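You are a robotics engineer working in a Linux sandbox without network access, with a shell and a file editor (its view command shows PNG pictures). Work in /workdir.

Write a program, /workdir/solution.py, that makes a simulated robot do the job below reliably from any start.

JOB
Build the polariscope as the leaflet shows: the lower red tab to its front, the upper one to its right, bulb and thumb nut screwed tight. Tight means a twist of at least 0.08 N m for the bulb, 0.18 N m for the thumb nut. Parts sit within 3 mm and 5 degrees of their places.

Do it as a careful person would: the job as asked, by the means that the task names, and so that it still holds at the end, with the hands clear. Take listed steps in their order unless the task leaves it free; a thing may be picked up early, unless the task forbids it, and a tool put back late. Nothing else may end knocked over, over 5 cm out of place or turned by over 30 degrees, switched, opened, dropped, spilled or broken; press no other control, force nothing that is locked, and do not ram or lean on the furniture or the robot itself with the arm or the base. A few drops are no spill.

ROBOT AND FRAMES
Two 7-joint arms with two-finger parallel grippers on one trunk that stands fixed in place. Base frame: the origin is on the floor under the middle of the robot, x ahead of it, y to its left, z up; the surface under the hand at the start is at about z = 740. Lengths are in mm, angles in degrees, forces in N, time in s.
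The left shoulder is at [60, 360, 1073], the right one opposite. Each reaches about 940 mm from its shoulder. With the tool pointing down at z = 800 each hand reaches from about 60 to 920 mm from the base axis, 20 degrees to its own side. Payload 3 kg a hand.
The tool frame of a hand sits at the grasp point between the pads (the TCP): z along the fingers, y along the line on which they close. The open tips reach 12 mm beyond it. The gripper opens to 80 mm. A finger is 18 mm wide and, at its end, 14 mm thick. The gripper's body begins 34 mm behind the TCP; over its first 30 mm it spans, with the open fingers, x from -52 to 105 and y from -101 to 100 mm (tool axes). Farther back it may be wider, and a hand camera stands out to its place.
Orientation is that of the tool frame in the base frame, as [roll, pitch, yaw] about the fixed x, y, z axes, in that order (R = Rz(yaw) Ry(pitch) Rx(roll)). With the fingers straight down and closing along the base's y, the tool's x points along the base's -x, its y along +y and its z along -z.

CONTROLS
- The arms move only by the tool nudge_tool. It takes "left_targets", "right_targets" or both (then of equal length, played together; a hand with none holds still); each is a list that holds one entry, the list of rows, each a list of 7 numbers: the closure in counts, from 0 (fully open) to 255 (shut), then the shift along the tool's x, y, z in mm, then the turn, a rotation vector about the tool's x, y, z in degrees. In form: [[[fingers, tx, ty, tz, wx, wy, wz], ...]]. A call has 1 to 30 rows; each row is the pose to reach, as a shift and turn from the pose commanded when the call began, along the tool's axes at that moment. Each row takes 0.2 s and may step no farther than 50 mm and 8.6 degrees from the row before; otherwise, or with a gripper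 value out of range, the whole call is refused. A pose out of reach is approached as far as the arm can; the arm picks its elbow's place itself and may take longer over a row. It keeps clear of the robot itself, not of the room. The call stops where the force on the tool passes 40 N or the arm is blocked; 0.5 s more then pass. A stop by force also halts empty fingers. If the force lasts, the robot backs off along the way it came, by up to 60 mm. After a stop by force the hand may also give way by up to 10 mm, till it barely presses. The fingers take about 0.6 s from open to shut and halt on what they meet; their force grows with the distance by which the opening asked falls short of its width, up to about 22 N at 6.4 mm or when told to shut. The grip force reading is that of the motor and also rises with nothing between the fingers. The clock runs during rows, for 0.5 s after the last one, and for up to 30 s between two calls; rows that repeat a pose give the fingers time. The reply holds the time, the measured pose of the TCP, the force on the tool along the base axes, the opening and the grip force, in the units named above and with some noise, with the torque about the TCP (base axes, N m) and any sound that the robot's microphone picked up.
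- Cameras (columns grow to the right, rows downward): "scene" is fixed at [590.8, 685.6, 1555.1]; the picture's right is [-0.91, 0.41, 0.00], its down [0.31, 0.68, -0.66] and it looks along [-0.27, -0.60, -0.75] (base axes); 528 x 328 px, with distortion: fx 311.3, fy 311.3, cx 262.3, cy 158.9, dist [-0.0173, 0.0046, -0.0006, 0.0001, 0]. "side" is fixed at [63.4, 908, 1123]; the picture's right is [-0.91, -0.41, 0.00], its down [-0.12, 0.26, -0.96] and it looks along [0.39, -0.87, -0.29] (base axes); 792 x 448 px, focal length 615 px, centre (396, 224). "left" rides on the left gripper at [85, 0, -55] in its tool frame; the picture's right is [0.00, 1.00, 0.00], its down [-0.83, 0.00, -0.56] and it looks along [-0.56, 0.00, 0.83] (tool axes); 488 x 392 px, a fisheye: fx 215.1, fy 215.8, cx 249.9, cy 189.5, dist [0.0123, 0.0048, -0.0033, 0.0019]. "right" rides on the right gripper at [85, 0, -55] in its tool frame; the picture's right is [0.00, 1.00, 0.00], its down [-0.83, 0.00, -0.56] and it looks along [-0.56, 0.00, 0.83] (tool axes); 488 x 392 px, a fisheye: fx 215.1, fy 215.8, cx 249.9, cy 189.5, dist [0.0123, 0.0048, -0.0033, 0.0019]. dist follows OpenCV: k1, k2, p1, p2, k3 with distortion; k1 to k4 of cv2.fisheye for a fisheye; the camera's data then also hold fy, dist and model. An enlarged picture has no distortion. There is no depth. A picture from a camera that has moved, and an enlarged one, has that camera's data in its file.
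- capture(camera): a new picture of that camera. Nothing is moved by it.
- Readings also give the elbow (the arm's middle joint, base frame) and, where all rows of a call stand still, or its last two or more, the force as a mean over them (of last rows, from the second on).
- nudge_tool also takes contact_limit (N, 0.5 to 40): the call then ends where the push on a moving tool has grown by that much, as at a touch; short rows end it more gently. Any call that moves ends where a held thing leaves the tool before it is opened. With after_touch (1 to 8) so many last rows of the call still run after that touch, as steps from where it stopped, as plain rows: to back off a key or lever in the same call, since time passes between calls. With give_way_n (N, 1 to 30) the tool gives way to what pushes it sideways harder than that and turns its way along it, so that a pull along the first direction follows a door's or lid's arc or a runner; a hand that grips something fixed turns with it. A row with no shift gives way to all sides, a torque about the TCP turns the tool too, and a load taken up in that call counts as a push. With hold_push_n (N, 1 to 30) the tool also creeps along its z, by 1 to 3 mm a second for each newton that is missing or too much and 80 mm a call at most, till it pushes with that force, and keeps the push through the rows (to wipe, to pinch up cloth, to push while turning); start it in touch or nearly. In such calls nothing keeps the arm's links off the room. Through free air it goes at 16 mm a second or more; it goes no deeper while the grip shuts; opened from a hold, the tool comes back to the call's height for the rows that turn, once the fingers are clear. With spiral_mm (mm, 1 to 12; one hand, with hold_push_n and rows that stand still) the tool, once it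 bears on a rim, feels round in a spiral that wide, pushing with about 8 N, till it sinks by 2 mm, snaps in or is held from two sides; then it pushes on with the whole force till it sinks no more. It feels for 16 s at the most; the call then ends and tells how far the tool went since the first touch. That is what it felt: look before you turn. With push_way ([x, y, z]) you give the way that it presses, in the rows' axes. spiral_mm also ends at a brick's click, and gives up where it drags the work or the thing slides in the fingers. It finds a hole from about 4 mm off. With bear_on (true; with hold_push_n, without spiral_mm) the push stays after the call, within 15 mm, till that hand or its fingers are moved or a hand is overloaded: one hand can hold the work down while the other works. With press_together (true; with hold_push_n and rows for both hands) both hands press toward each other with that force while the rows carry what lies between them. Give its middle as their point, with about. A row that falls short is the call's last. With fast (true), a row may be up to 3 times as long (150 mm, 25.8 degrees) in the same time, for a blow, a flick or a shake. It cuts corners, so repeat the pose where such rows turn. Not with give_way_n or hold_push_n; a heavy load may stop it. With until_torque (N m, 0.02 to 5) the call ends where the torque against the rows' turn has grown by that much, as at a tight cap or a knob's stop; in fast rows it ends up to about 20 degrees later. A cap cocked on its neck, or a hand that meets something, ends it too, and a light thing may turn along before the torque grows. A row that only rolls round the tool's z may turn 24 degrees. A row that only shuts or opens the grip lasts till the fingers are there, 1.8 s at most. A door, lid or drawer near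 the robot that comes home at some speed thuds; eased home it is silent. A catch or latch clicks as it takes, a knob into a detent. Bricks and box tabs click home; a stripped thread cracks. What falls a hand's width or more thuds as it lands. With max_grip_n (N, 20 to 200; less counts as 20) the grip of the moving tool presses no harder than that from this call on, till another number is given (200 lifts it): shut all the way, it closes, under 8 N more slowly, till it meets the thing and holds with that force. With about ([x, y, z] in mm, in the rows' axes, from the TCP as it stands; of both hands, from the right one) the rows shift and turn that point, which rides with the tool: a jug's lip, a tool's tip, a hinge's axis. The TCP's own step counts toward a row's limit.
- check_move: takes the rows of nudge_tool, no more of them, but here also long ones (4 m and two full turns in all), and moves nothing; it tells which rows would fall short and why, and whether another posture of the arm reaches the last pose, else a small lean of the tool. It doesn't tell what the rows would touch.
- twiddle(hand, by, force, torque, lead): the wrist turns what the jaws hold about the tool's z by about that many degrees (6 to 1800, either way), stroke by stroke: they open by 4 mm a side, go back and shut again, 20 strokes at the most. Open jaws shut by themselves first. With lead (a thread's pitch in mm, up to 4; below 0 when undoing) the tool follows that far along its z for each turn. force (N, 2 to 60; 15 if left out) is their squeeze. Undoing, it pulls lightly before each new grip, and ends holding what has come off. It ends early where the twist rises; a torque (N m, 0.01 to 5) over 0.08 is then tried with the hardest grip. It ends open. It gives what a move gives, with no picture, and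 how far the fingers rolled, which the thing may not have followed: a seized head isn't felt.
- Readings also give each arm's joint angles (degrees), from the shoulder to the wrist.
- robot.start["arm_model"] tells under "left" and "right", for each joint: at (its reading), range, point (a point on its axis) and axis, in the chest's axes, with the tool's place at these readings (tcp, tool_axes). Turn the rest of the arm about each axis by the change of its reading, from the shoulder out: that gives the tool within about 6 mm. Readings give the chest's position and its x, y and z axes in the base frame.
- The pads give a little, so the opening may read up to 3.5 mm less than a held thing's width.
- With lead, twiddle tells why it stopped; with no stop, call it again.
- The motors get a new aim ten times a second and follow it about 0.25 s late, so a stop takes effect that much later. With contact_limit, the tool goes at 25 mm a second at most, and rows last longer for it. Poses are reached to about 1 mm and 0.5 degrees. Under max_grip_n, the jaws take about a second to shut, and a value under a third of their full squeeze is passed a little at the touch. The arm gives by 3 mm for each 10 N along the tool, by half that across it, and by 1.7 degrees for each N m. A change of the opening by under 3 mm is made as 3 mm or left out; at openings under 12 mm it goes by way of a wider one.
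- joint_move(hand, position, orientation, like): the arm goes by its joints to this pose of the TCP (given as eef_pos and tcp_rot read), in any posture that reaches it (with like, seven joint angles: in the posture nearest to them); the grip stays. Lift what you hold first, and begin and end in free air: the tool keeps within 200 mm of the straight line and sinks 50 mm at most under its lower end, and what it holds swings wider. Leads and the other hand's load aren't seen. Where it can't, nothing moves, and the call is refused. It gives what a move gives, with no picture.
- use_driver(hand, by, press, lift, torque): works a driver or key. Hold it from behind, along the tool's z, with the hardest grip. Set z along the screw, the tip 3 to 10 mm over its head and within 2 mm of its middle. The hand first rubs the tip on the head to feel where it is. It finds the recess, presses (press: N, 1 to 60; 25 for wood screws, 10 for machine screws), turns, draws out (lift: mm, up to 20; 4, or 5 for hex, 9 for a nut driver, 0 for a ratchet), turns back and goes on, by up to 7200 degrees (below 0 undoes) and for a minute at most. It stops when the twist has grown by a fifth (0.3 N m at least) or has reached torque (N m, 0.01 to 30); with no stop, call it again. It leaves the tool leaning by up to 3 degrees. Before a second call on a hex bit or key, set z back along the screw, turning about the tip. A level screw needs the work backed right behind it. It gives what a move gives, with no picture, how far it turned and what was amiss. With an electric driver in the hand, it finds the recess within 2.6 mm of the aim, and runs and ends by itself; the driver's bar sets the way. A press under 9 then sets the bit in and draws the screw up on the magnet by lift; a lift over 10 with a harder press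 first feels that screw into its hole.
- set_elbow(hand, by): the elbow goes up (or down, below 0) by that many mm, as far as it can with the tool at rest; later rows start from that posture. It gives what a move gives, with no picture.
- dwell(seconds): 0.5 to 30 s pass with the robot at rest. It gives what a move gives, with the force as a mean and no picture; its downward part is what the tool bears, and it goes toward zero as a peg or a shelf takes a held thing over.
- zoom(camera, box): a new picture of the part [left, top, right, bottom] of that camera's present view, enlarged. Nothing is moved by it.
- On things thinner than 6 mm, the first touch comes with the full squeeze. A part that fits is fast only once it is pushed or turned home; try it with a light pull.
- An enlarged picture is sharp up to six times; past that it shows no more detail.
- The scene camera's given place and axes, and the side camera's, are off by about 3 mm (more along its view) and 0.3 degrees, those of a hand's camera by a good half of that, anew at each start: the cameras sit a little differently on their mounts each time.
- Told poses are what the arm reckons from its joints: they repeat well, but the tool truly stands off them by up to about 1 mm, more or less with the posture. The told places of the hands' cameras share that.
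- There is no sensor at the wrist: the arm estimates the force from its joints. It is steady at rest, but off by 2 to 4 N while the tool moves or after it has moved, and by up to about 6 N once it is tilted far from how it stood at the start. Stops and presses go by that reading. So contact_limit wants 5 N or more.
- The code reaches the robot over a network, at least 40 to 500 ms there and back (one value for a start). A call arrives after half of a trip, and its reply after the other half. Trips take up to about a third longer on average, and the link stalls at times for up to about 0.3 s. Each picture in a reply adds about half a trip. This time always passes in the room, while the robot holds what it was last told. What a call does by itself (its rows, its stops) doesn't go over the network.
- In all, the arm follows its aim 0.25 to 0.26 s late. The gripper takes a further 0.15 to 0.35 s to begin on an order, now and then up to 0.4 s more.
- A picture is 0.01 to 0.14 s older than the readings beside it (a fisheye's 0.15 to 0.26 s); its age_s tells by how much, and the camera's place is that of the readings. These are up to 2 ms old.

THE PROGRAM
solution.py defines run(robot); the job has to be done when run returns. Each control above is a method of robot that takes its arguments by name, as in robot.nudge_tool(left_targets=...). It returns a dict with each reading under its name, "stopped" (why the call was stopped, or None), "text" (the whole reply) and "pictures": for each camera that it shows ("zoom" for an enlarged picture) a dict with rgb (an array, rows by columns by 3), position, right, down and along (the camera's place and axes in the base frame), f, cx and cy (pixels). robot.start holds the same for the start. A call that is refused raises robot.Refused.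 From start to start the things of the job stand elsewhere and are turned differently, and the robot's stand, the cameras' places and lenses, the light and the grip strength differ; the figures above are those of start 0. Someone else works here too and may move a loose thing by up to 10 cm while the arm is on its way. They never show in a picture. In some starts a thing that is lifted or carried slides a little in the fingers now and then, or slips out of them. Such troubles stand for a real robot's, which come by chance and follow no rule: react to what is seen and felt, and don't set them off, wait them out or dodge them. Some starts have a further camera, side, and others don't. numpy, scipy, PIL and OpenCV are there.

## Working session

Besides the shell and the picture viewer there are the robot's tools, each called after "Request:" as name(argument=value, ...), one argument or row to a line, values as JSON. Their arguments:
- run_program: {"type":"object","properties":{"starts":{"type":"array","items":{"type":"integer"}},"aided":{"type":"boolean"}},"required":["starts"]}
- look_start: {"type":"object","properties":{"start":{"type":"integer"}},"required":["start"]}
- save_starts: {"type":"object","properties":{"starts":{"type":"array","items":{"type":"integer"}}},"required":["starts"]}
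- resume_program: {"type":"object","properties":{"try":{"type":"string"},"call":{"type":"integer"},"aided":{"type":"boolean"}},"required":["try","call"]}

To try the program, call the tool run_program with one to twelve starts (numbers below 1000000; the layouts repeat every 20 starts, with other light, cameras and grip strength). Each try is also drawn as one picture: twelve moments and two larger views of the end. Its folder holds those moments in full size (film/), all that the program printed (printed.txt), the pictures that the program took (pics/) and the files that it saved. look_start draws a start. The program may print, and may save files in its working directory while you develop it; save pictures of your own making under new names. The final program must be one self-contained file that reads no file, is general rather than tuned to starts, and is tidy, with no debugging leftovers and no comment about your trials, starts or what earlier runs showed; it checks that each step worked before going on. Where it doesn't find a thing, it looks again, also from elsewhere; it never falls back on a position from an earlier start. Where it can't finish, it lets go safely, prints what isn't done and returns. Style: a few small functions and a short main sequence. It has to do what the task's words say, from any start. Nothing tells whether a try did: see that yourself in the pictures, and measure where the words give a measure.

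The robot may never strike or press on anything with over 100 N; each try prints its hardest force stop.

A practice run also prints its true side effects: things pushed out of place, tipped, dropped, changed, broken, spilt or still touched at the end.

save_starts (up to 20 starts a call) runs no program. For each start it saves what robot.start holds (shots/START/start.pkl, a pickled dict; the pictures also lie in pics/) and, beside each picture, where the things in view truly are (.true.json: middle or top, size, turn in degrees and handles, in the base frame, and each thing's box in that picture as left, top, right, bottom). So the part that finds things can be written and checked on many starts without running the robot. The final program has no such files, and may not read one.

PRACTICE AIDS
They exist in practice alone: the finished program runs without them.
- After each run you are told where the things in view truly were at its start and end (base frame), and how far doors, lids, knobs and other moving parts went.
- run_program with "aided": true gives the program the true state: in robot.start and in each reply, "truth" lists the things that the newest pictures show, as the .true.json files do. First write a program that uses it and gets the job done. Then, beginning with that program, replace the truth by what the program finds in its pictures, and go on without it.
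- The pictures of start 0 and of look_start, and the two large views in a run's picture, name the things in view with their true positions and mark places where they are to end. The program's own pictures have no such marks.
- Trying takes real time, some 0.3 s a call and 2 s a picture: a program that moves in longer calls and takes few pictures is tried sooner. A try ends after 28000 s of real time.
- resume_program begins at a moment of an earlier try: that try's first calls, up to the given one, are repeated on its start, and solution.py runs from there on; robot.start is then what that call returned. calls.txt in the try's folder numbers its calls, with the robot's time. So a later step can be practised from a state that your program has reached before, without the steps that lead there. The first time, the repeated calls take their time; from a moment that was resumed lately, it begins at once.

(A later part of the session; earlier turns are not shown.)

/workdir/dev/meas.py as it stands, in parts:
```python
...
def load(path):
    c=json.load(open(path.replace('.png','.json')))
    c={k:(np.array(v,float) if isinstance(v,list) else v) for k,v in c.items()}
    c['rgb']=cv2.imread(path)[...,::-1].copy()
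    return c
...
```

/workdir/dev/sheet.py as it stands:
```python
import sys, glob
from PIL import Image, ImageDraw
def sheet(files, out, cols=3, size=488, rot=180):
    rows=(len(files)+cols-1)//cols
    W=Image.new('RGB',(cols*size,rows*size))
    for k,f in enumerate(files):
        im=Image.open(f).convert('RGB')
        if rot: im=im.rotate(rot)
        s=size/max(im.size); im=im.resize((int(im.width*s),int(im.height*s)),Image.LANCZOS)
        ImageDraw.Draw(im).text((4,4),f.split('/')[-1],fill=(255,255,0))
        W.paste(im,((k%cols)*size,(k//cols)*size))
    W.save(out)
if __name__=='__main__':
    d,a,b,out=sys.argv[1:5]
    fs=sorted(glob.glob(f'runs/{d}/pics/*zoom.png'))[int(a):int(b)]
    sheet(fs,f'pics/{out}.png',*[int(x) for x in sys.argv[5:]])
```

View /workdir/pics/s1.png

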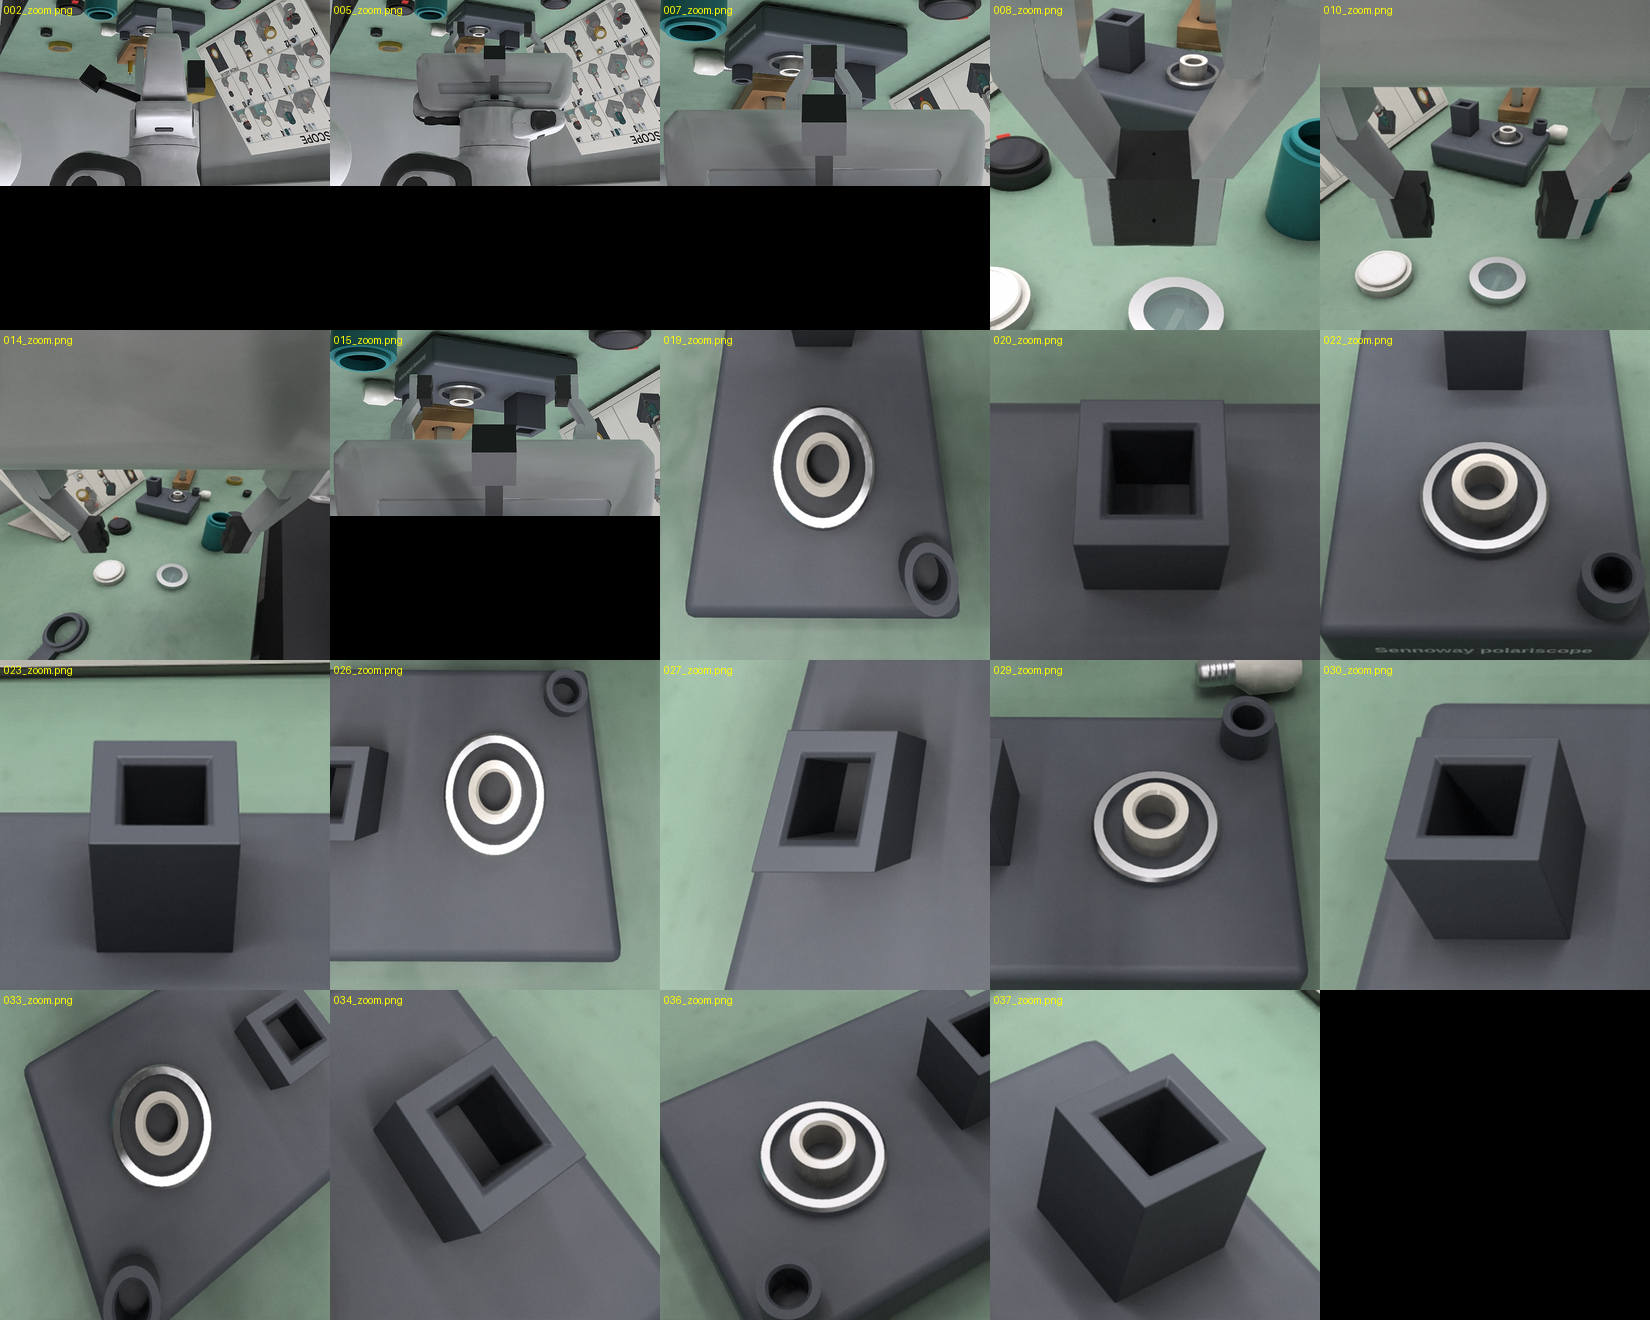

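View /workdir/pics/s2.png

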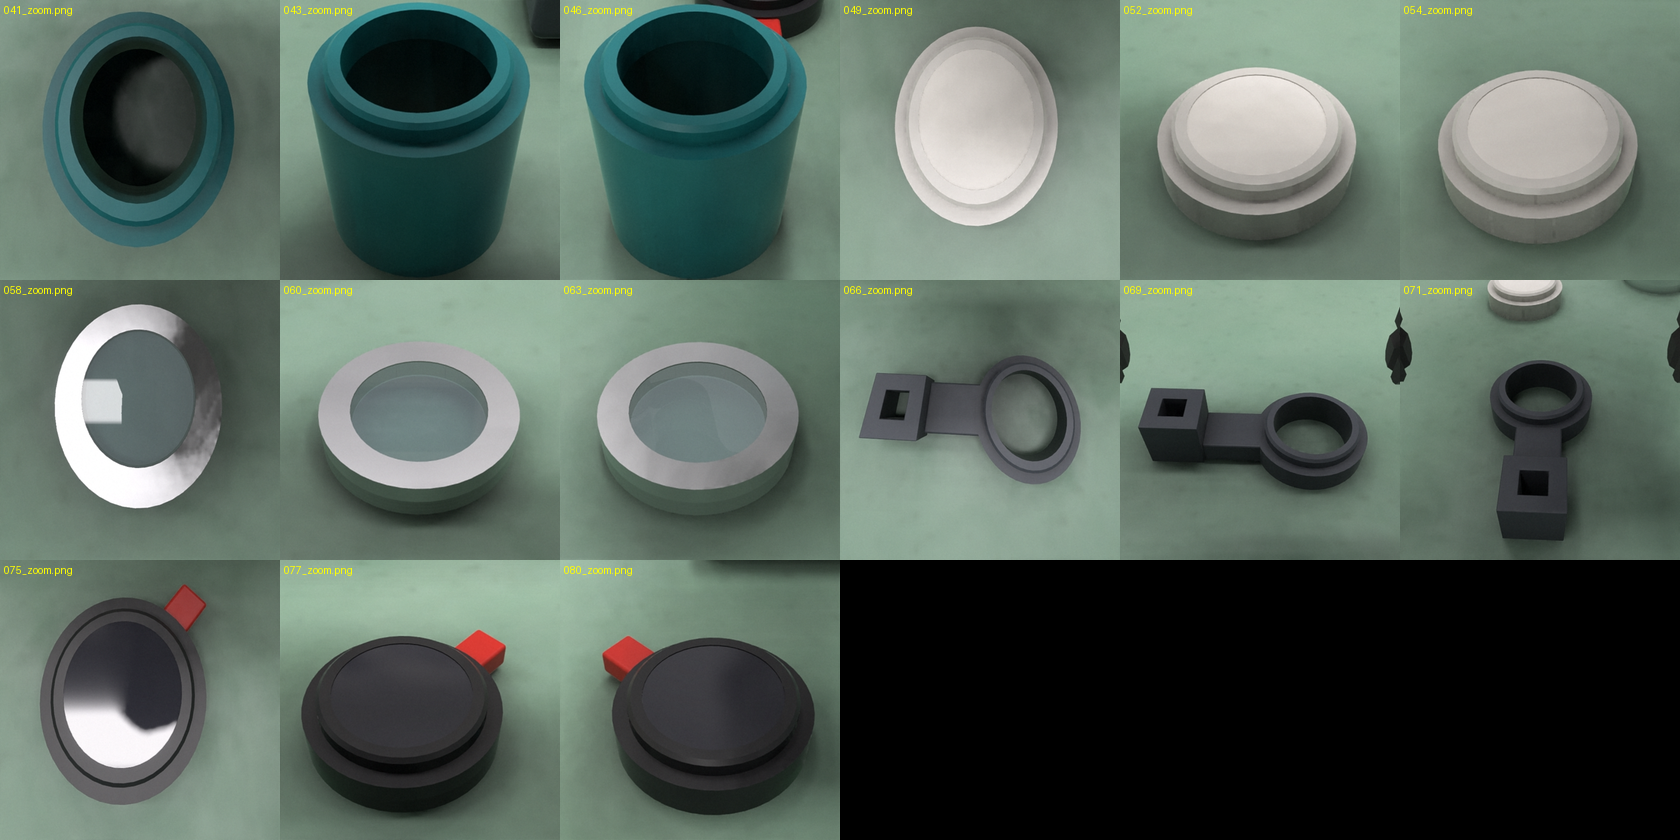

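View /workdir/pics/s3.png

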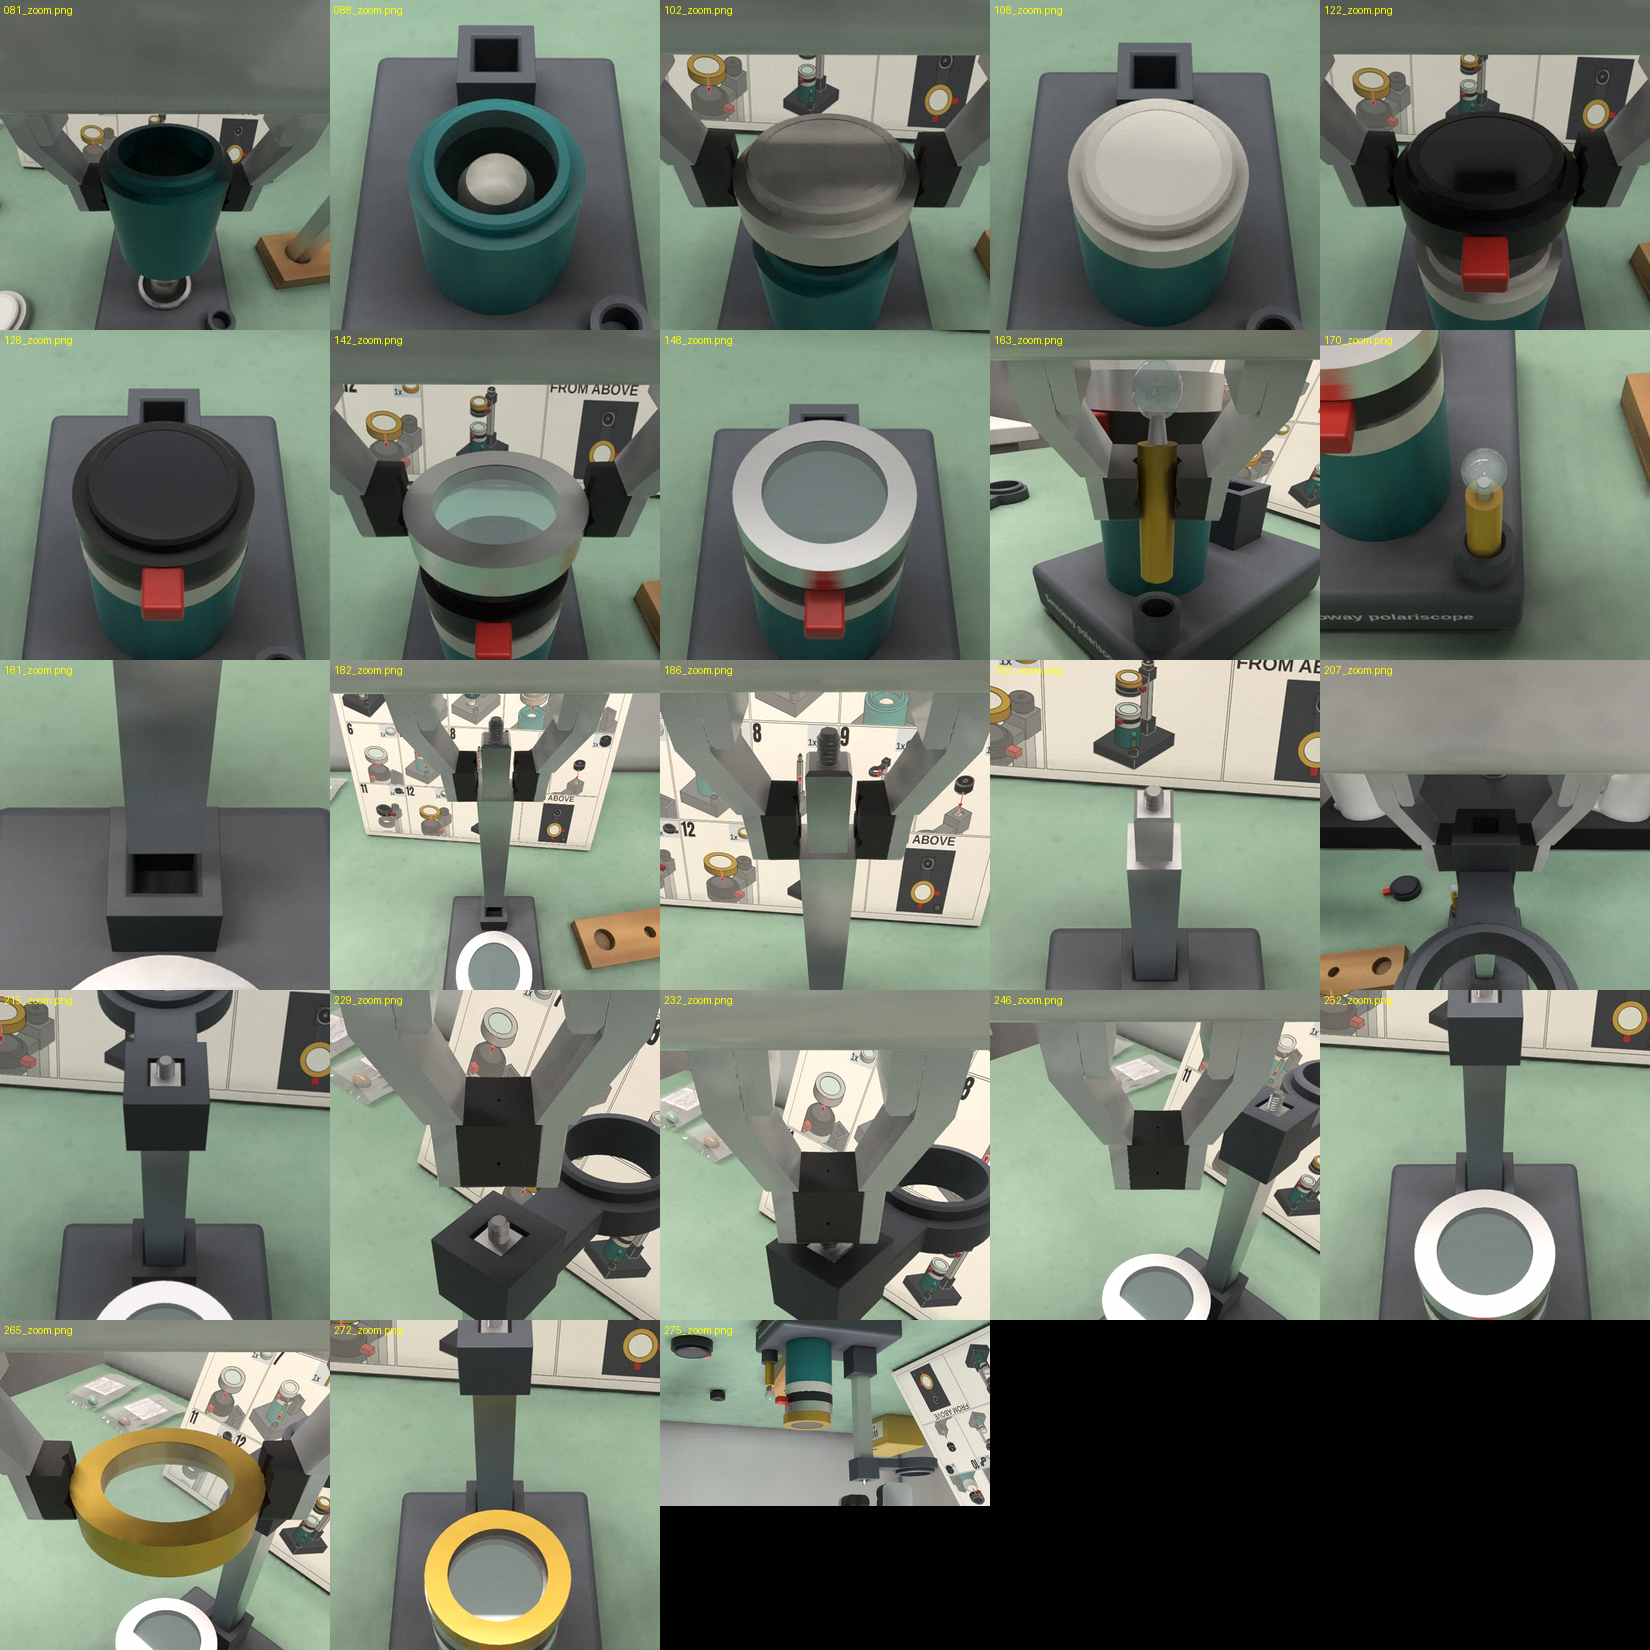

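```bash
cd /workdir; cat > dev/layouts.py <<'E'
import json,glob,numpy as np
def truth(s):
    out={}
    for f in glob.glob(f'shots/{s%20}/pics/*.true.json'):
        t=json.load(open(f))
        for x in (t if isinstance(t,list) else t['things']):
            out[(x['name'],tuple(x['centre']))]=x
    return list(out.values())
if __name__=='__main__':
  for s in range(20):
    T=truth(s); b=[t for t in T if t['name']=='polariscope base'][0]['centre']
    L=np.array([60,360]);R=np.array([60,-360])
    print(s,'base',b[:2],'dL %.0f dR %.0f'%(np.linalg.norm(b[:2]-L+[45,0]),np.linalg.norm(b[:2]-R+[45,0])),end=' | ')
    for t in T:
        c=np.array(t['centre'][:2]); dl,dr=np.linalg.norm(c-L),np.linalg.norm(c-R)
        if t['name'] in('leaflet','sample bag','polariscope base'): continue
        if min(dl,dr)<340 or min(dl,dr)>690: print(t['name'].split()[-1] if 'ring' not in t['name'] else t['name'].split()[0],c.astype(int),'%.0f/%.0f'%(dl,dr),end='; ')
    print()
  for s in range(20):
    T=truth(s); b=np.array([t for t in T if t['name']=='polariscope base'][0]['centre'])
    print(s,[(t['name'][:6],(np.array(t['centre'])-b)[:2].astype(int).tolist(),t['yaw']) for t in T if t['name'] in('leaflet','sample bag') or 'wipe' in t['name']], 'ymin',min(t['centre'][1]-b[1] for t in T),'xmax',max(t['centre'][0]-b[0] for t in T if t['name'] not in('leaflet','sample bag') and 'wipe' not in t['name']))
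  print(set(t['name'] for s in range(20) for t in truth(s)))
E
python3 dev/layouts.py
```

```text
0 base [470.0, -30.0] dL 599 dR 562 | stage [358 214] 332/647; magnifier [ 328 -325] 736/270; nut [ 272 -220] 618/254; 
1 base [470.0, -30.0] dL 599 dR 562 | filter [ 326 -212] 631/304; 
2 base [520.0, -30.0] dL 638 dR 603 | 
3 base [520.0, -130.0] dL 704 dR 555 | housing [712  78] 710/785; arm [342 196] 326/623; 
4 base [620.0, -80.0] dL 748 dR 667 | 
5 base [570.0, -30.0] dL 678 dR 646 | 
6 base [620.0, 20.0] dL 694 dR 714 | 
7 base [620.0, 20.0] dL 694 dR 714 | 
8 base [570.0, 20.0] dL 651 dR 673 | box [ 910 -500] 1209/861; 
9 base [520.0, -30.0] dL 638 dR 603 | diffuser [385 283] 334/720; 
10 base [520.0, -80.0] dL 670 dR 577 | stage [313 197] 301/612; magnifier [ 353 -383] 799/294; 
11 base [520.0, -30.0] dL 638 dR 603 | magnifier [ 321 -206] 623/303; 
12 base [570.0, 20.0] dL 651 dR 673 | filter [ 757 -196] 892/716; 
13 base [570.0, -30.0] dL 678 dR 646 | filter [ 381 -399] 824/323; 
14 base [570.0, -80.0] dL 708 dR 622 | 
15 base [470.0, 20.0] dL 568 dR 593 | stage [326 234] 294/651; filter [ 300 -319] 720/243; 
16 base [520.0, -30.0] dL 638 dR 603 | 
17 base [520.0, -30.0] dL 638 dR 603 | magnifier [ 374 -444] 863/325; 
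18 base [520.0, 20.0] dL 609 dR 632 | bulb [651   1] 691/693; 
19 base [570.0, 70.0] dL 626 dR 702 | 
0 [('leafle', [265, 39], -89.0), ('sample', [322, 395], -96.0)] ymin -301.0 xmax 79.0
1 [('leafle', [240, -119], -94.0), ('sample', [322, 395], -96.0), ('sample', [330, 520], -83.0)] ymin -315.0 xmax 163.0
2 [('leafle', [291, -33], -93.0), ('sample', [322, 395], -96.0)] ymin -259.0 xmax 133.0
3 [('leafle', [279, -89], -89.0), ('sample', [322, 395], -96.0)] ymin -362.0 xmax 192.0
4 [] ymin -420.0 xmax 58.0
5 [] ymin -359.0 xmax 143.0
6 [('leafle', [236, 47], -90.0)] ymin -380.0 xmax 114.0
7 [('leafle', [259, -14], -84.0)] ymin -421.0 xmax 78.0
8 [('leafle', [247, -12], -83.0), ('wipe b', [340, -520], -94.0)] ymin -520.0 xmax 71.0
9 [('leafle', [228, 2], -88.0)] ymin -410.0 xmax 128.0
10 [] ymin -318.0 xmax 32.0
11 [('leafle', [268, -118], -83.0)] ymin -336.0 xmax 126.0
12 [('leafle', [279, 65], -84.0)] ymin -407.0 xmax 187.0
13 [('leafle', [273, -63], -94.0)] ymin -391.0 xmax 83.0
14 [] ymin -382.0 xmax 103.0
15 [('leafle', [251, 48], -86.0), ('sample', [322, 395], -96.0)] ymin -429.0 xmax 76.0
16 [('leafle', [255, -106], -79.0)] ymin -347.0 xmax 136.0
17 [('leafle', [292, 26], -95.0)] ymin -414.0 xmax 110.0
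18 [('leafle', [284, -18], -94.0)] ymin -354.0 xmax 153.0
19 [('leafle', [241, -12], -90.0), ('sample', [322, 395], -96.0)] ymin -297.0 xmax 91.0
{'sample bag', 'stage ring', 'magnifier ring', 'diffuser ring', 'filter arm', 'bulb', 'leaflet', 'thumb nut', 'polariscope base', 'wipe box', 'parts rack', 'conoscope rod', 'square column', 'lamp housing', 'polarising filter'}
```

```bash
mkdir -p /workdir/src && cd /workdir && cat > src/a_geom.py <<'E'
"""Builds the polariscope from its loose parts, by the two hand cameras and by touch.

Lengths are in mm and angles in degrees. A pose is a 4 x 4 matrix in the robot's base frame;
a part's own frame has its origin under the middle of its foot.
"""
import cv2
import numpy as np
from scipy.spatial.transform import Rotation

TABLE = 740.0
UP = np.array([0.0, 0.0, 1.0])


class Trouble(Exception):
    """A step did not work; the text says what was seen or felt."""


# ---------------------------------------------------------------- geometry

def frame(pos=(0, 0, 0), turn=(0, 0, 0)):
    pose = np.eye(4)
    pose[:3, :3] = Rotation.from_rotvec(np.radians(turn)).as_matrix()
    pose[:3, 3] = pos
    return pose


def upright(pos=(0, 0, 0), yaw=0.0):
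    return frame(pos, (0, 0, yaw))


def tool(pos, heading, tilt=0.0):
    """Fingers down, camera looking along `heading`; a positive tilt lifts the camera."""
    return upright(pos, heading) @ frame(turn=(0, 180 + tilt, 0))


def raised(pose, by):
    return frame((0, 0, by)) @ pose


def apply(pose, points):
    return np.asarray(points, float) @ pose[:3, :3].T + pose[:3, 3]


def between(a, b):
    """Pose b as seen from pose a."""
    return np.linalg.inv(a) @ b


def turn_of(pose):
    return np.degrees(Rotation.from_matrix(pose[:3, :3]).as_rotvec())


def bearing(v):
    return np.degrees(np.arctan2(v[1], v[0]))


def angle(a, b):
    return np.degrees(np.arccos(np.clip(unit(a) @ unit(b), -1, 1)))


def wrap(degrees):
    return (degrees + 180) % 360 - 180


def unit(v):
    return v / (np.linalg.norm(v, axis=-1, keepdims=True) + 1e-12)
E
cat > dev/collect.py <<'E'

class H:
    def __init__(s, robot, side):
        s.robot, s.side, s.reply = robot, side, robot.start
        s.aim = s.pose(); s.g = 0
    def pose(s):
        T = np.eye(4); T[:3,:3] = Rotation.from_euler('xyz', s.reply[s.side+'_tcp_rot'], degrees=True).as_matrix(); T[:3,3] = s.reply[s.side+'_eef_pos']; return T
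    def go(s, T, settle=3):
        d = between(s.aim, T); w = turn_of(d); n = max(1,int(np.ceil(max(np.linalg.norm(d[:3,3])/45, np.linalg.norm(w)/8))))
        rows = [[s.g, *map(float,d[:3,3]*i/n), *map(float,w*i/n)] for i in range(1,n+1)]
        s.reply = s.robot.nudge_tool(**{s.side+'_targets': [rows+[rows[-1]]*settle]}); s.aim = T
        print(s.side, s.reply['stopped'], s.reply[s.side+'_eef_pos'], s.reply[s.side+'_joint angles'], s.reply[s.side+'_opening'])
def run(robot):
    hs = {k: H(robot,k) for k in ('left','right')}
    for k,sg in (('left',1),('right',-1)):
        h = hs[k]; L = robot.start['pictures'][k]; print({a:b for a,b in L.items() if a!='rgb'}, between(h.aim, frame(L['position']))[:3,3])
        h.go(tool((560,sg*380,1060),0,20))
    for k,sg in (('left',1),('right',-1)):
        h = hs[k]; L = robot.start['pictures'][k]
        for y in (130,380):
            h.go(tool((560,sg*y,1060),0,20))
            robot.zoom(camera=k, box=[L['cx']-150, L['cy']-160, L['cx']+150, L['cy']+110])
        h.g = 255*(1-40/80); h.go(tool((400,sg*380,1000),0,20), 5)
        robot.zoom(camera=k, box=[L['cx']-85, L['cy']-10, L['cx']+85, L['cy']+160])
E
cat src/a_geom.py dev/collect.py > solution.py
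```

```text
(no output)
```

Request:
run_program(
  starts=[0,1],
)

```text
start 0: the program ran to its end; ended at 19 s after 14 calls; force stops 0; side effects: none; picture: runs/012_start0/film.png
truly, at the start (base frame, mm): lamp housing middle [310.0, 74.0, 771.0], turned 14.0 degrees; diffuser ring middle [471.0, 254.0, 749.0], turned 77.0 degrees; polarising filter middle [549.0, 109.0, 749.0], turned 47.0 degrees; stage ring middle [358.0, 214.0, 746.0], turned -137.0 degrees; conoscope rod middle [516.0, -331.0, 779.0], turned -80.0 degrees; square column middle [495.0, -208.0, 833.0], turned -80.0 degrees; filter arm middle [459.0, 405.0, 753.0], turned -2.0 degrees; polarising filter middle [283.0, -36.0, 749.0], turned -179.0 degrees; magnifier ring middle [328.0, -325.0, 746.0], turned 165.0 degrees; bulb middle [399.0, -134.0, 753.0], turned 98.0 degrees; thumb nut middle [272.0, -220.0, 748.0], turned 24.0 degrees; parts rack middle [506.0, -272.0, 750.0], turned -80.0 degrees; leaflet middle [735.0, 9.0, 873.0], turned -89.0 degrees; polariscope base middle [470.0, -30.0, 775.0], turned -90.0 degrees; sample bag middle [792.0, 365.0, 750.0], turned -96.0 degrees
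truly, at the end (base frame, mm): lamp housing middle [310.0, 74.0, 771.0], turned 14.0 degrees; diffuser ring middle [471.0, 254.0, 749.0], turned 77.0 degrees; polarising filter middle [549.0, 109.0, 749.0], turned 47.0 degrees; stage ring middle [358.0, 214.0, 746.0], turned -137.0 degrees; conoscope rod middle [516.0, -331.0, 779.0], turned -80.0 degrees; square column middle [495.0, -208.0, 833.0], turned -80.0 degrees; filter arm middle [459.0, 405.0, 753.0], turned -2.0 degrees; polarising filter middle [283.0, -36.0, 749.0], turned -179.0 degrees; magnifier ring middle [328.0, -325.0, 746.0], turned 165.0 degrees; bulb middle [399.0, -134.0, 753.0], turned 98.0 degrees; thumb nut middle [272.0, -220.0, 748.0], turned 24.0 degrees; parts rack middle [506.0, -272.0, 750.0], turned -80.0 degrees; polariscope base middle [470.0, -30.0, 775.0], turned -90.0 degrees
{'position': array([ 512.9,  195.4, 1136.1]), 'right': array([-1.e-03,  1.e+00, -2.e-04]), 'down': array([0.8269, 0.0009, 0.5623]), 'along': array([ 5.623e-01,  4.000e-04, -8.269e-01]), 'f': 215.1, 'cx': 249.9, 'cy': 189.5, 'fy': 215.8, 'dist': array([ 0.0123,  0.0048, -0.0033,  0.0019]), 'model': 'fisheye', 'age_s': 0.249} [ 85.9   0.4 -54.8]
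left None [559.6, 379.9, 1060.5] [2.0, 4.6, -4.0, 111.7, -0.5, 83.7, -2.0] 80.0
{'position': array([ 388.1, -281.4, 1135.6]), 'right': array([-9.e-04,  1.e+00,  1.e-04]), 'down': array([8.270e-01, 7.000e-04, 5.621e-01]), 'along': array([ 5.621e-01,  5.000e-04, -8.270e-01]), 'f': 215.1, 'cx': 249.9, 'cy': 189.5, 'fy': 215.8, 'dist': array([ 0.0123,  0.0048, -0.0033,  0.0019]), 'model': 'fisheye', 'age_s': 0.19} [ 85.1  -0.2 -53.4]
right None [560.1, -380.6, 1059.9] [0.2, 4.8, -2.4, 111.5, -0.5, 83.8, -2.0] 80.0
left None [559.6, 129.6, 1060.6] [15.1, 12.4, 7.6, 101.8, 5.9, 84.6, 21.3] 80.0
left None [559.2, 379.7, 1060.3] [1.4, 4.5, -3.5, 111.8, -0.6, 83.7, -2.0] 80.0
left None [399.6, 379.5, 1000.0] [0.9, -18.8, -3.5, 147.2, -2.1, 71.6, -1.2] 40.0
right None [559.6, -129.7, 1059.7] [13.6, 12.5, 9.2, 101.8, 5.8, 84.5, 21.5] 80.0
right None [559.9, -380.5, 1060.5] [-0.1, 4.7, -2.1, 111.6, -0.5, 83.8, -2.0] 80.0
right None [400.0, -380.1, 999.8] [-0.5, -18.6, -2.3, 147.1, -1.7, 71.7, -1.7] 40.0

start 1: the program ran to its end; ended at 21 s after 14 calls; force stops 0; side effects: none; picture: runs/012_start1/film.png
truly, at the start (base frame, mm): lamp housing middle [507.0, 83.0, 771.0], turned -178.0 degrees; diffuser ring middle [633.0, 203.0, 749.0], turned 134.0 degrees; polarising filter middle [391.0, 125.0, 749.0], turned -14.0 degrees; stage ring middle [289.0, 95.0, 746.0], turned -126.0 degrees; conoscope rod middle [524.0, -345.0, 779.0], turned -98.0 degrees; square column middle [541.0, -221.0, 833.0], turned -98.0 degrees; filter arm middle [408.0, 295.0, 753.0], turned -109.0 degrees; polarising filter middle [326.0, -212.0, 749.0], turned -4.0 degrees; magnifier ring middle [293.0, -23.0, 746.0], turned -103.0 degrees; bulb middle [440.0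, -168.0, 753.0], turned 116.0 degrees; thumb nut middle [414.0, -250.0, 748.0], turned -125.0 degrees; parts rack middle [532.0, -285.0, 750.0], turned -98.0 degrees; leaflet middle [710.0, -149.0, 873.0], turned -94.0 degrees; polariscope base middle [470.0, -30.0, 775.0], turned -90.0 degrees; sample bag middle [792.0, 365.0, 750.0], turned -96.0 degrees; sample bag middle [800.0, 490.0, 750.0], turned -83.0 degrees
truly, at the end (base frame, mm): lamp housing middle [507.0, 83.0, 771.0], turned -178.0 degrees; diffuser ring middle [633.0, 203.0, 749.0], turned 134.0 degrees; polarising filter middle [391.0, 125.0, 749.0], turned -14.0 degrees; stage ring middle [289.0, 95.0, 746.0], turned -126.0 degrees; conoscope rod middle [524.0, -345.0, 779.0], turned -98.0 degrees; square column middle [541.0, -221.0, 833.0], turned -98.0 degrees; filter arm middle [408.0, 295.0, 753.0], turned -109.0 degrees; polarising filter middle [326.0, -212.0, 749.0], turned -4.0 degrees; magnifier ring middle [293.0, -23.0, 746.0], turned -103.0 degrees; bulb middle [440.0, -168.0, 753.0], turned 116.0 degrees; thumb nut middle [414.0, -250.0, 748.0], turned -125.0 degrees; parts rack middle [532.0, -285.0, 750.0], turned -98.0 degrees; leaflet middle [710.0, -149.0, 873.0], turned -94.0 degrees; polariscope base middle [470.0, -30.0, 775.0], turned -90.0 degrees
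{'position': array([ 494.9,  209.4, 1058.5]), 'right': array([-0.e+00,  1.e+00,  3.e-04]), 'down': array([ 8.269e-01, -1.000e-04,  5.624e-01]), 'along': array([ 5.624e-01,  2.000e-04, -8.269e-01]), 'f': 215.1, 'cx': 249.9, 'cy': 189.5, 'fy': 215.8, 'dist': array([ 0.0123,  0.0048, -0.0033,  0.0019]), 'model': 'fisheye', 'age_s': 0.25} [ 8.44000000e+01  2.84217094e-14 -5.47000000e+01]
left None [559.4, 380.1, 1060.0] [1.6, 4.5, -3.7, 112.0, -0.5, 83.4, -2.0] 80.1
{'position': array([ 420.9, -262.8, 1106.5]), 'right': array([1.e-03, 1.e+00, 4.e-04]), 'down': array([ 0.8266, -0.0011,  0.5627]), 'along': array([ 5.627e-01, -2.000e-04, -8.266e-01]), 'f': 215.1, 'cx': 249.9, 'cy': 189.5, 'fy': 215.8, 'dist': array([ 0.0123,  0.0048, -0.0033,  0.0019]), 'model': 'fisheye', 'age_s': 0.2} [ 84.9   0.1 -53.7]
right None [559.7, -379.8, 1059.9] [0.1, 4.5, -2.2, 111.9, -0.5, 83.4, -1.9] 80.1
left None [559.9, 130.1, 1059.9] [14.8, 12.3, 7.9, 102.0, 5.9, 84.4, 21.4] 80.1
left None [559.6, 380.4, 1060.2] [1.1, 4.5, -3.3, 111.9, -0.5, 83.5, -2.0] 80.1
left None [400.0, 380.3, 999.8] [0.6, -18.8, -3.4, 147.3, -2.1, 71.4, -1.4] 40.0
right None [560.2, -129.3, 1060.0] [13.5, 12.4, 9.4, 101.9, 5.7, 84.2, 21.6] 80.1
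right None [559.9, -379.7, 1060.3] [-0.1, 4.5, -1.9, 111.9, -0.6, 83.4, -1.9] 80.1
right None [400.2, -380.0, 1000.2] [-0.6, -18.8, -2.2, 147.2, -1.7, 71.4, -1.7] 40.0
```

```bash
cd /workdir; ls runs/012_start0/pics; cat runs/012_start0/pics/00*zoom.json | head -3; python3 - <<'E'
import sys,glob; sys.path.insert(0,'dev')
from sheet import sheet
sheet(sorted(glob.glob('runs/012_start0/pics/*zoom.png'))+sorted(glob.glob('runs/012_start1/pics/*zoom.png')),'pics/s4.png',3,488)
E
```

```text
000_left.json
000_left.png
000_right.json
000_right.png
000_scene.json
000_scene.png
000_side.json
000_side.png
005_zoom.json
005_zoom.png
007_zoom.json
007_zoom.png
009_zoom.json
009_zoom.png
012_zoom.json
012_zoom.png
014_zoom.json
014_zoom.png
016_zoom.json
016_zoom.png
{"position": [498.1, 129.9, 1140.6], "right": [-0.0005, 1.0, 0.0021], "down": [0.9695, 0.0001, 0.2451], "along": [0.2451, 0.0021, -0.9695], "f": 227.7, "cx": 243.8, "cy": 296.4, "age_s": 0.232}{"position": [497.5, 380.2, 1140.6], "right": [-0.0003, 1.0, 0.0024], "down": [0.9696, -0.0003, 0.2447], "along": [0.2447, 0.0024, -0.9696], "f": 227.7, "cx": 243.8, "cy": 296.4, "age_s": 0.229}{"position": [338.0, 379.7, 1080.5], "right": [-0.0002, 1.0, 0.0024], "down": [0.9696, -0.0004, 0.2448], "along": [0.2448, 0.0023, -0.9696], "f": 472.8, "cx": 243.8, "cy": 26.6, "age_s": 0.249}
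```

View /workdir/pics/s4.png

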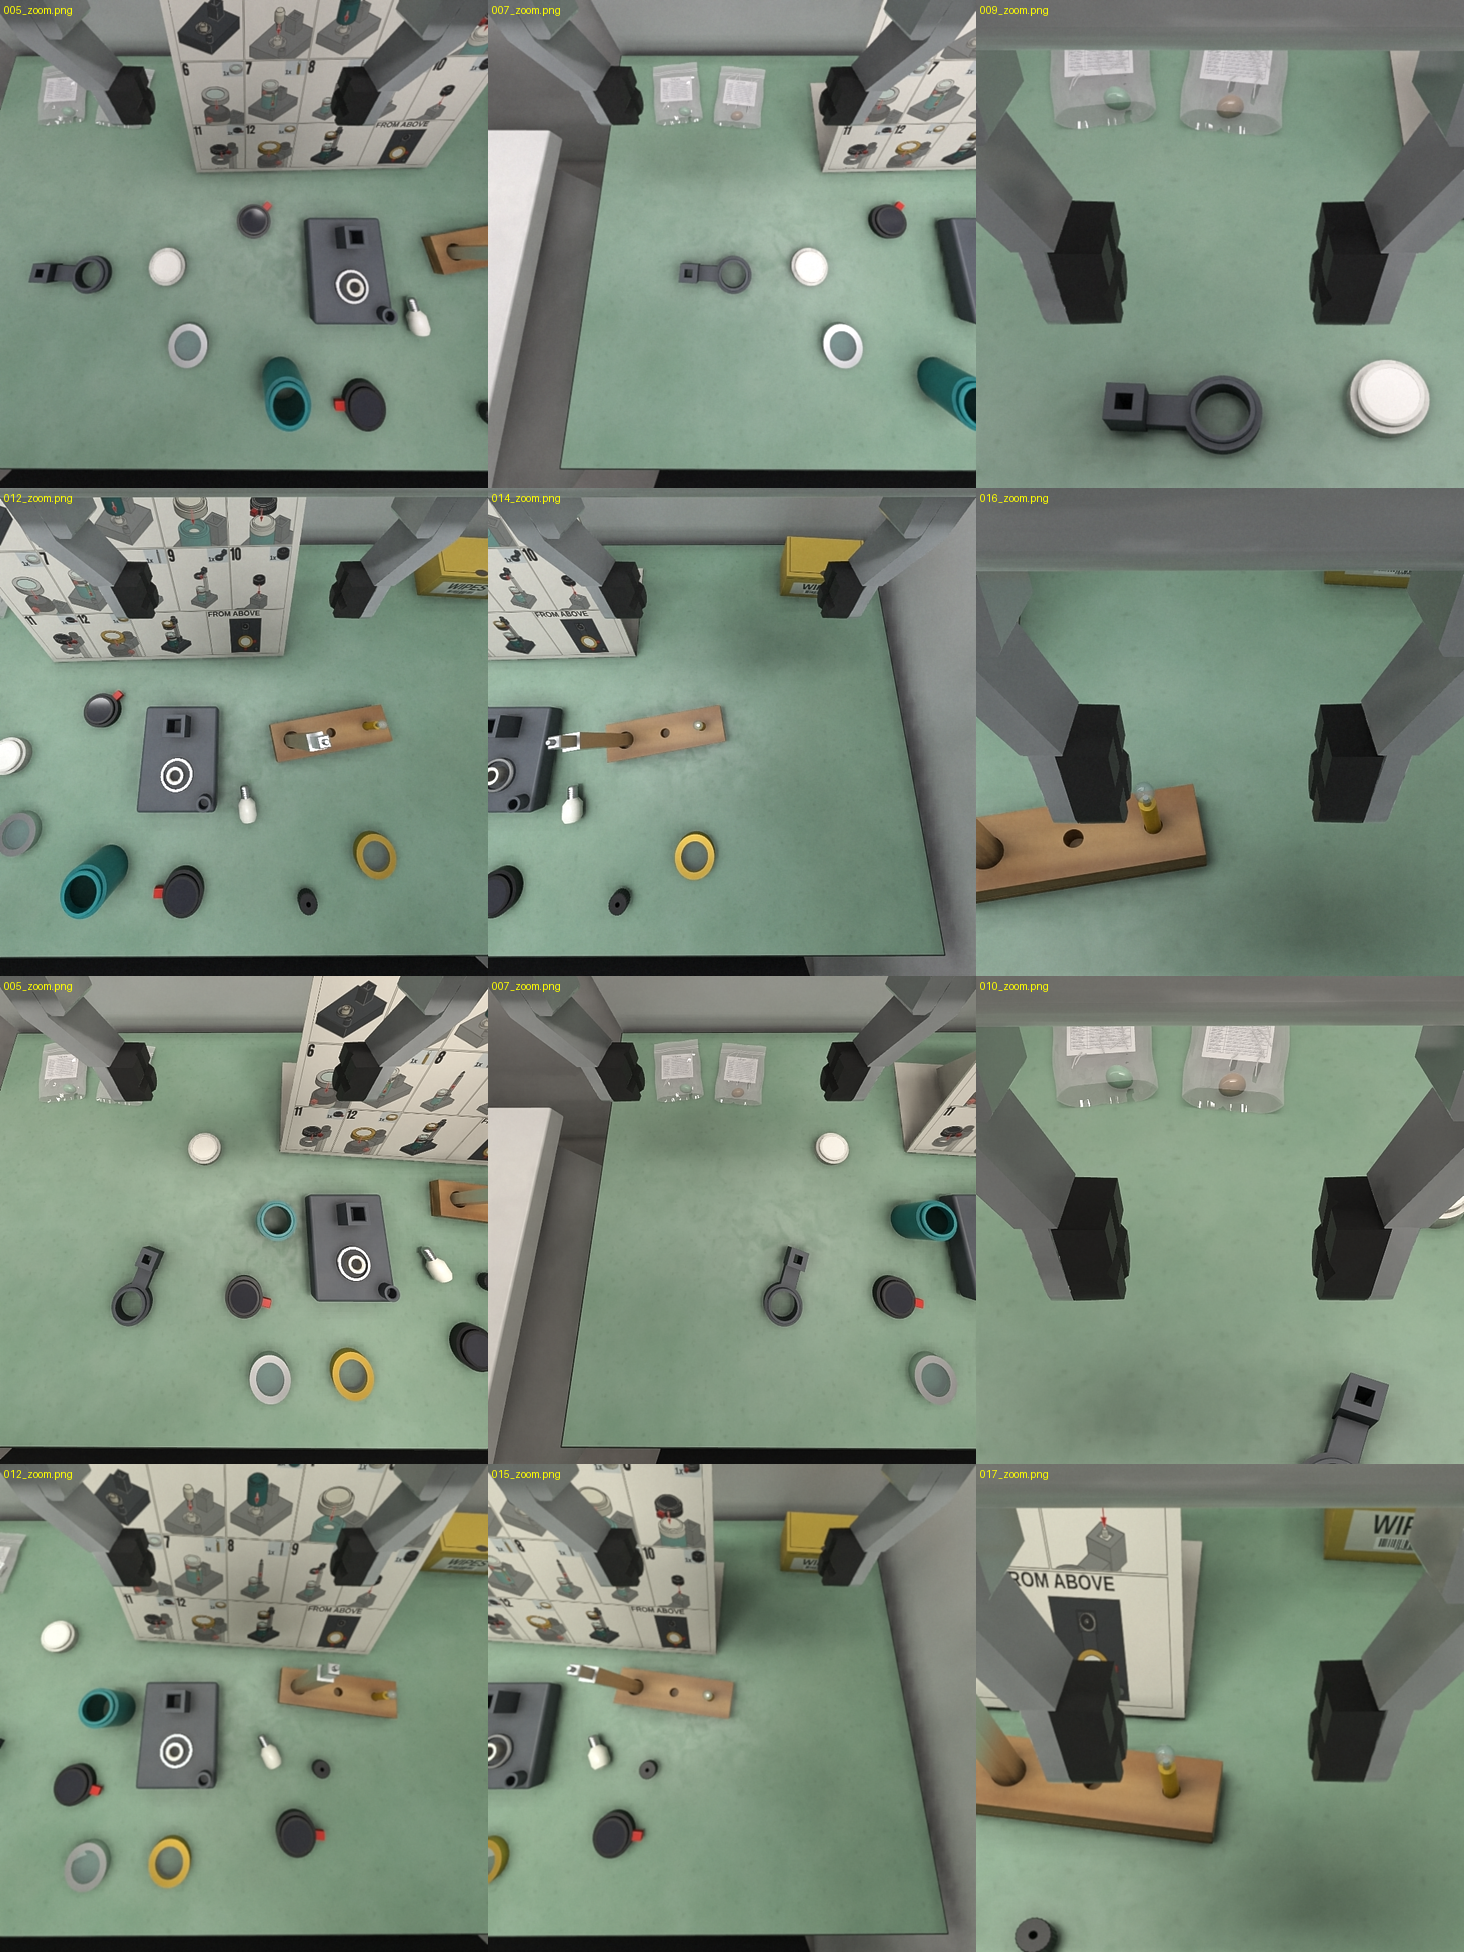

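```bash
cd /workdir; cat > dev/probe2.py <<'E'

class H:
    def __init__(s, robot, side):
        s.robot, s.side, s.reply = robot, side, robot.start
        s.aim = s.pose(); s.g = 0
    def pose(s, r=None):
        r = r or s.reply
        T = np.eye(4); T[:3,:3] = Rotation.from_euler('xyz', r[s.side+'_tcp_rot'], degrees=True).as_matrix(); T[:3,3] = r[s.side+'_eef_pos']; return T
    def go(s, T, settle=3):
        d = between(s.aim, T); w = turn_of(d); n = max(1,int(np.ceil(max(np.linalg.norm(d[:3,3])/45, np.linalg.norm(w)/8))))
        rows = [[s.g, *map(float,d[:3,3]*i/n), *map(float,w*i/n)] for i in range(1,n+1)]
        s.reply = s.robot.nudge_tool(**{s.side+'_targets': [rows+[rows[-1]]*settle]}); s.aim = T
def run(robot):
    np.set_printoptions(precision=2, suppress=True)
    for k,sg in (('right',-1),):
        h = H(robot,k)
        for p,hd,t in (((500,300,1040),0,0),((500,300,1040),0,0),((500,300,1040),90,0),((500,300,1040),0,20),((500,300,1040),-80,0),((600,100,1040),0,0),((400,400,1000),0,0),((400,400,1000),0,0),((500,300,1040),0,0)):
            h.go(tool(np.array(p)*(1,sg,1),hd,t),5)
            r = robot.zoom(camera=k, box=[200,200,260,260]); L = r['pictures']['zoom']
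            C = np.eye(4); C[:3] = np.array([L['right'],L['down'],L['along'],L['position']]).T
            a = h.pose(); m = between(a, C)
            print(p,hd,t,'pose-aim',a[:3,3]-h.aim[:3,3],'mount',m[:3,3],'base diff',a[:3,:3]@(m[:3,3]-(85,0,-55)),'rot',turn_of(m), 'zoomreply', h.pose(r)[:3,3]-a[:3,3] if k+'_eef_pos' in r else list(r))
E
cat src/a_geom.py dev/probe2.py > solution.py
```

```text
(no output)
```

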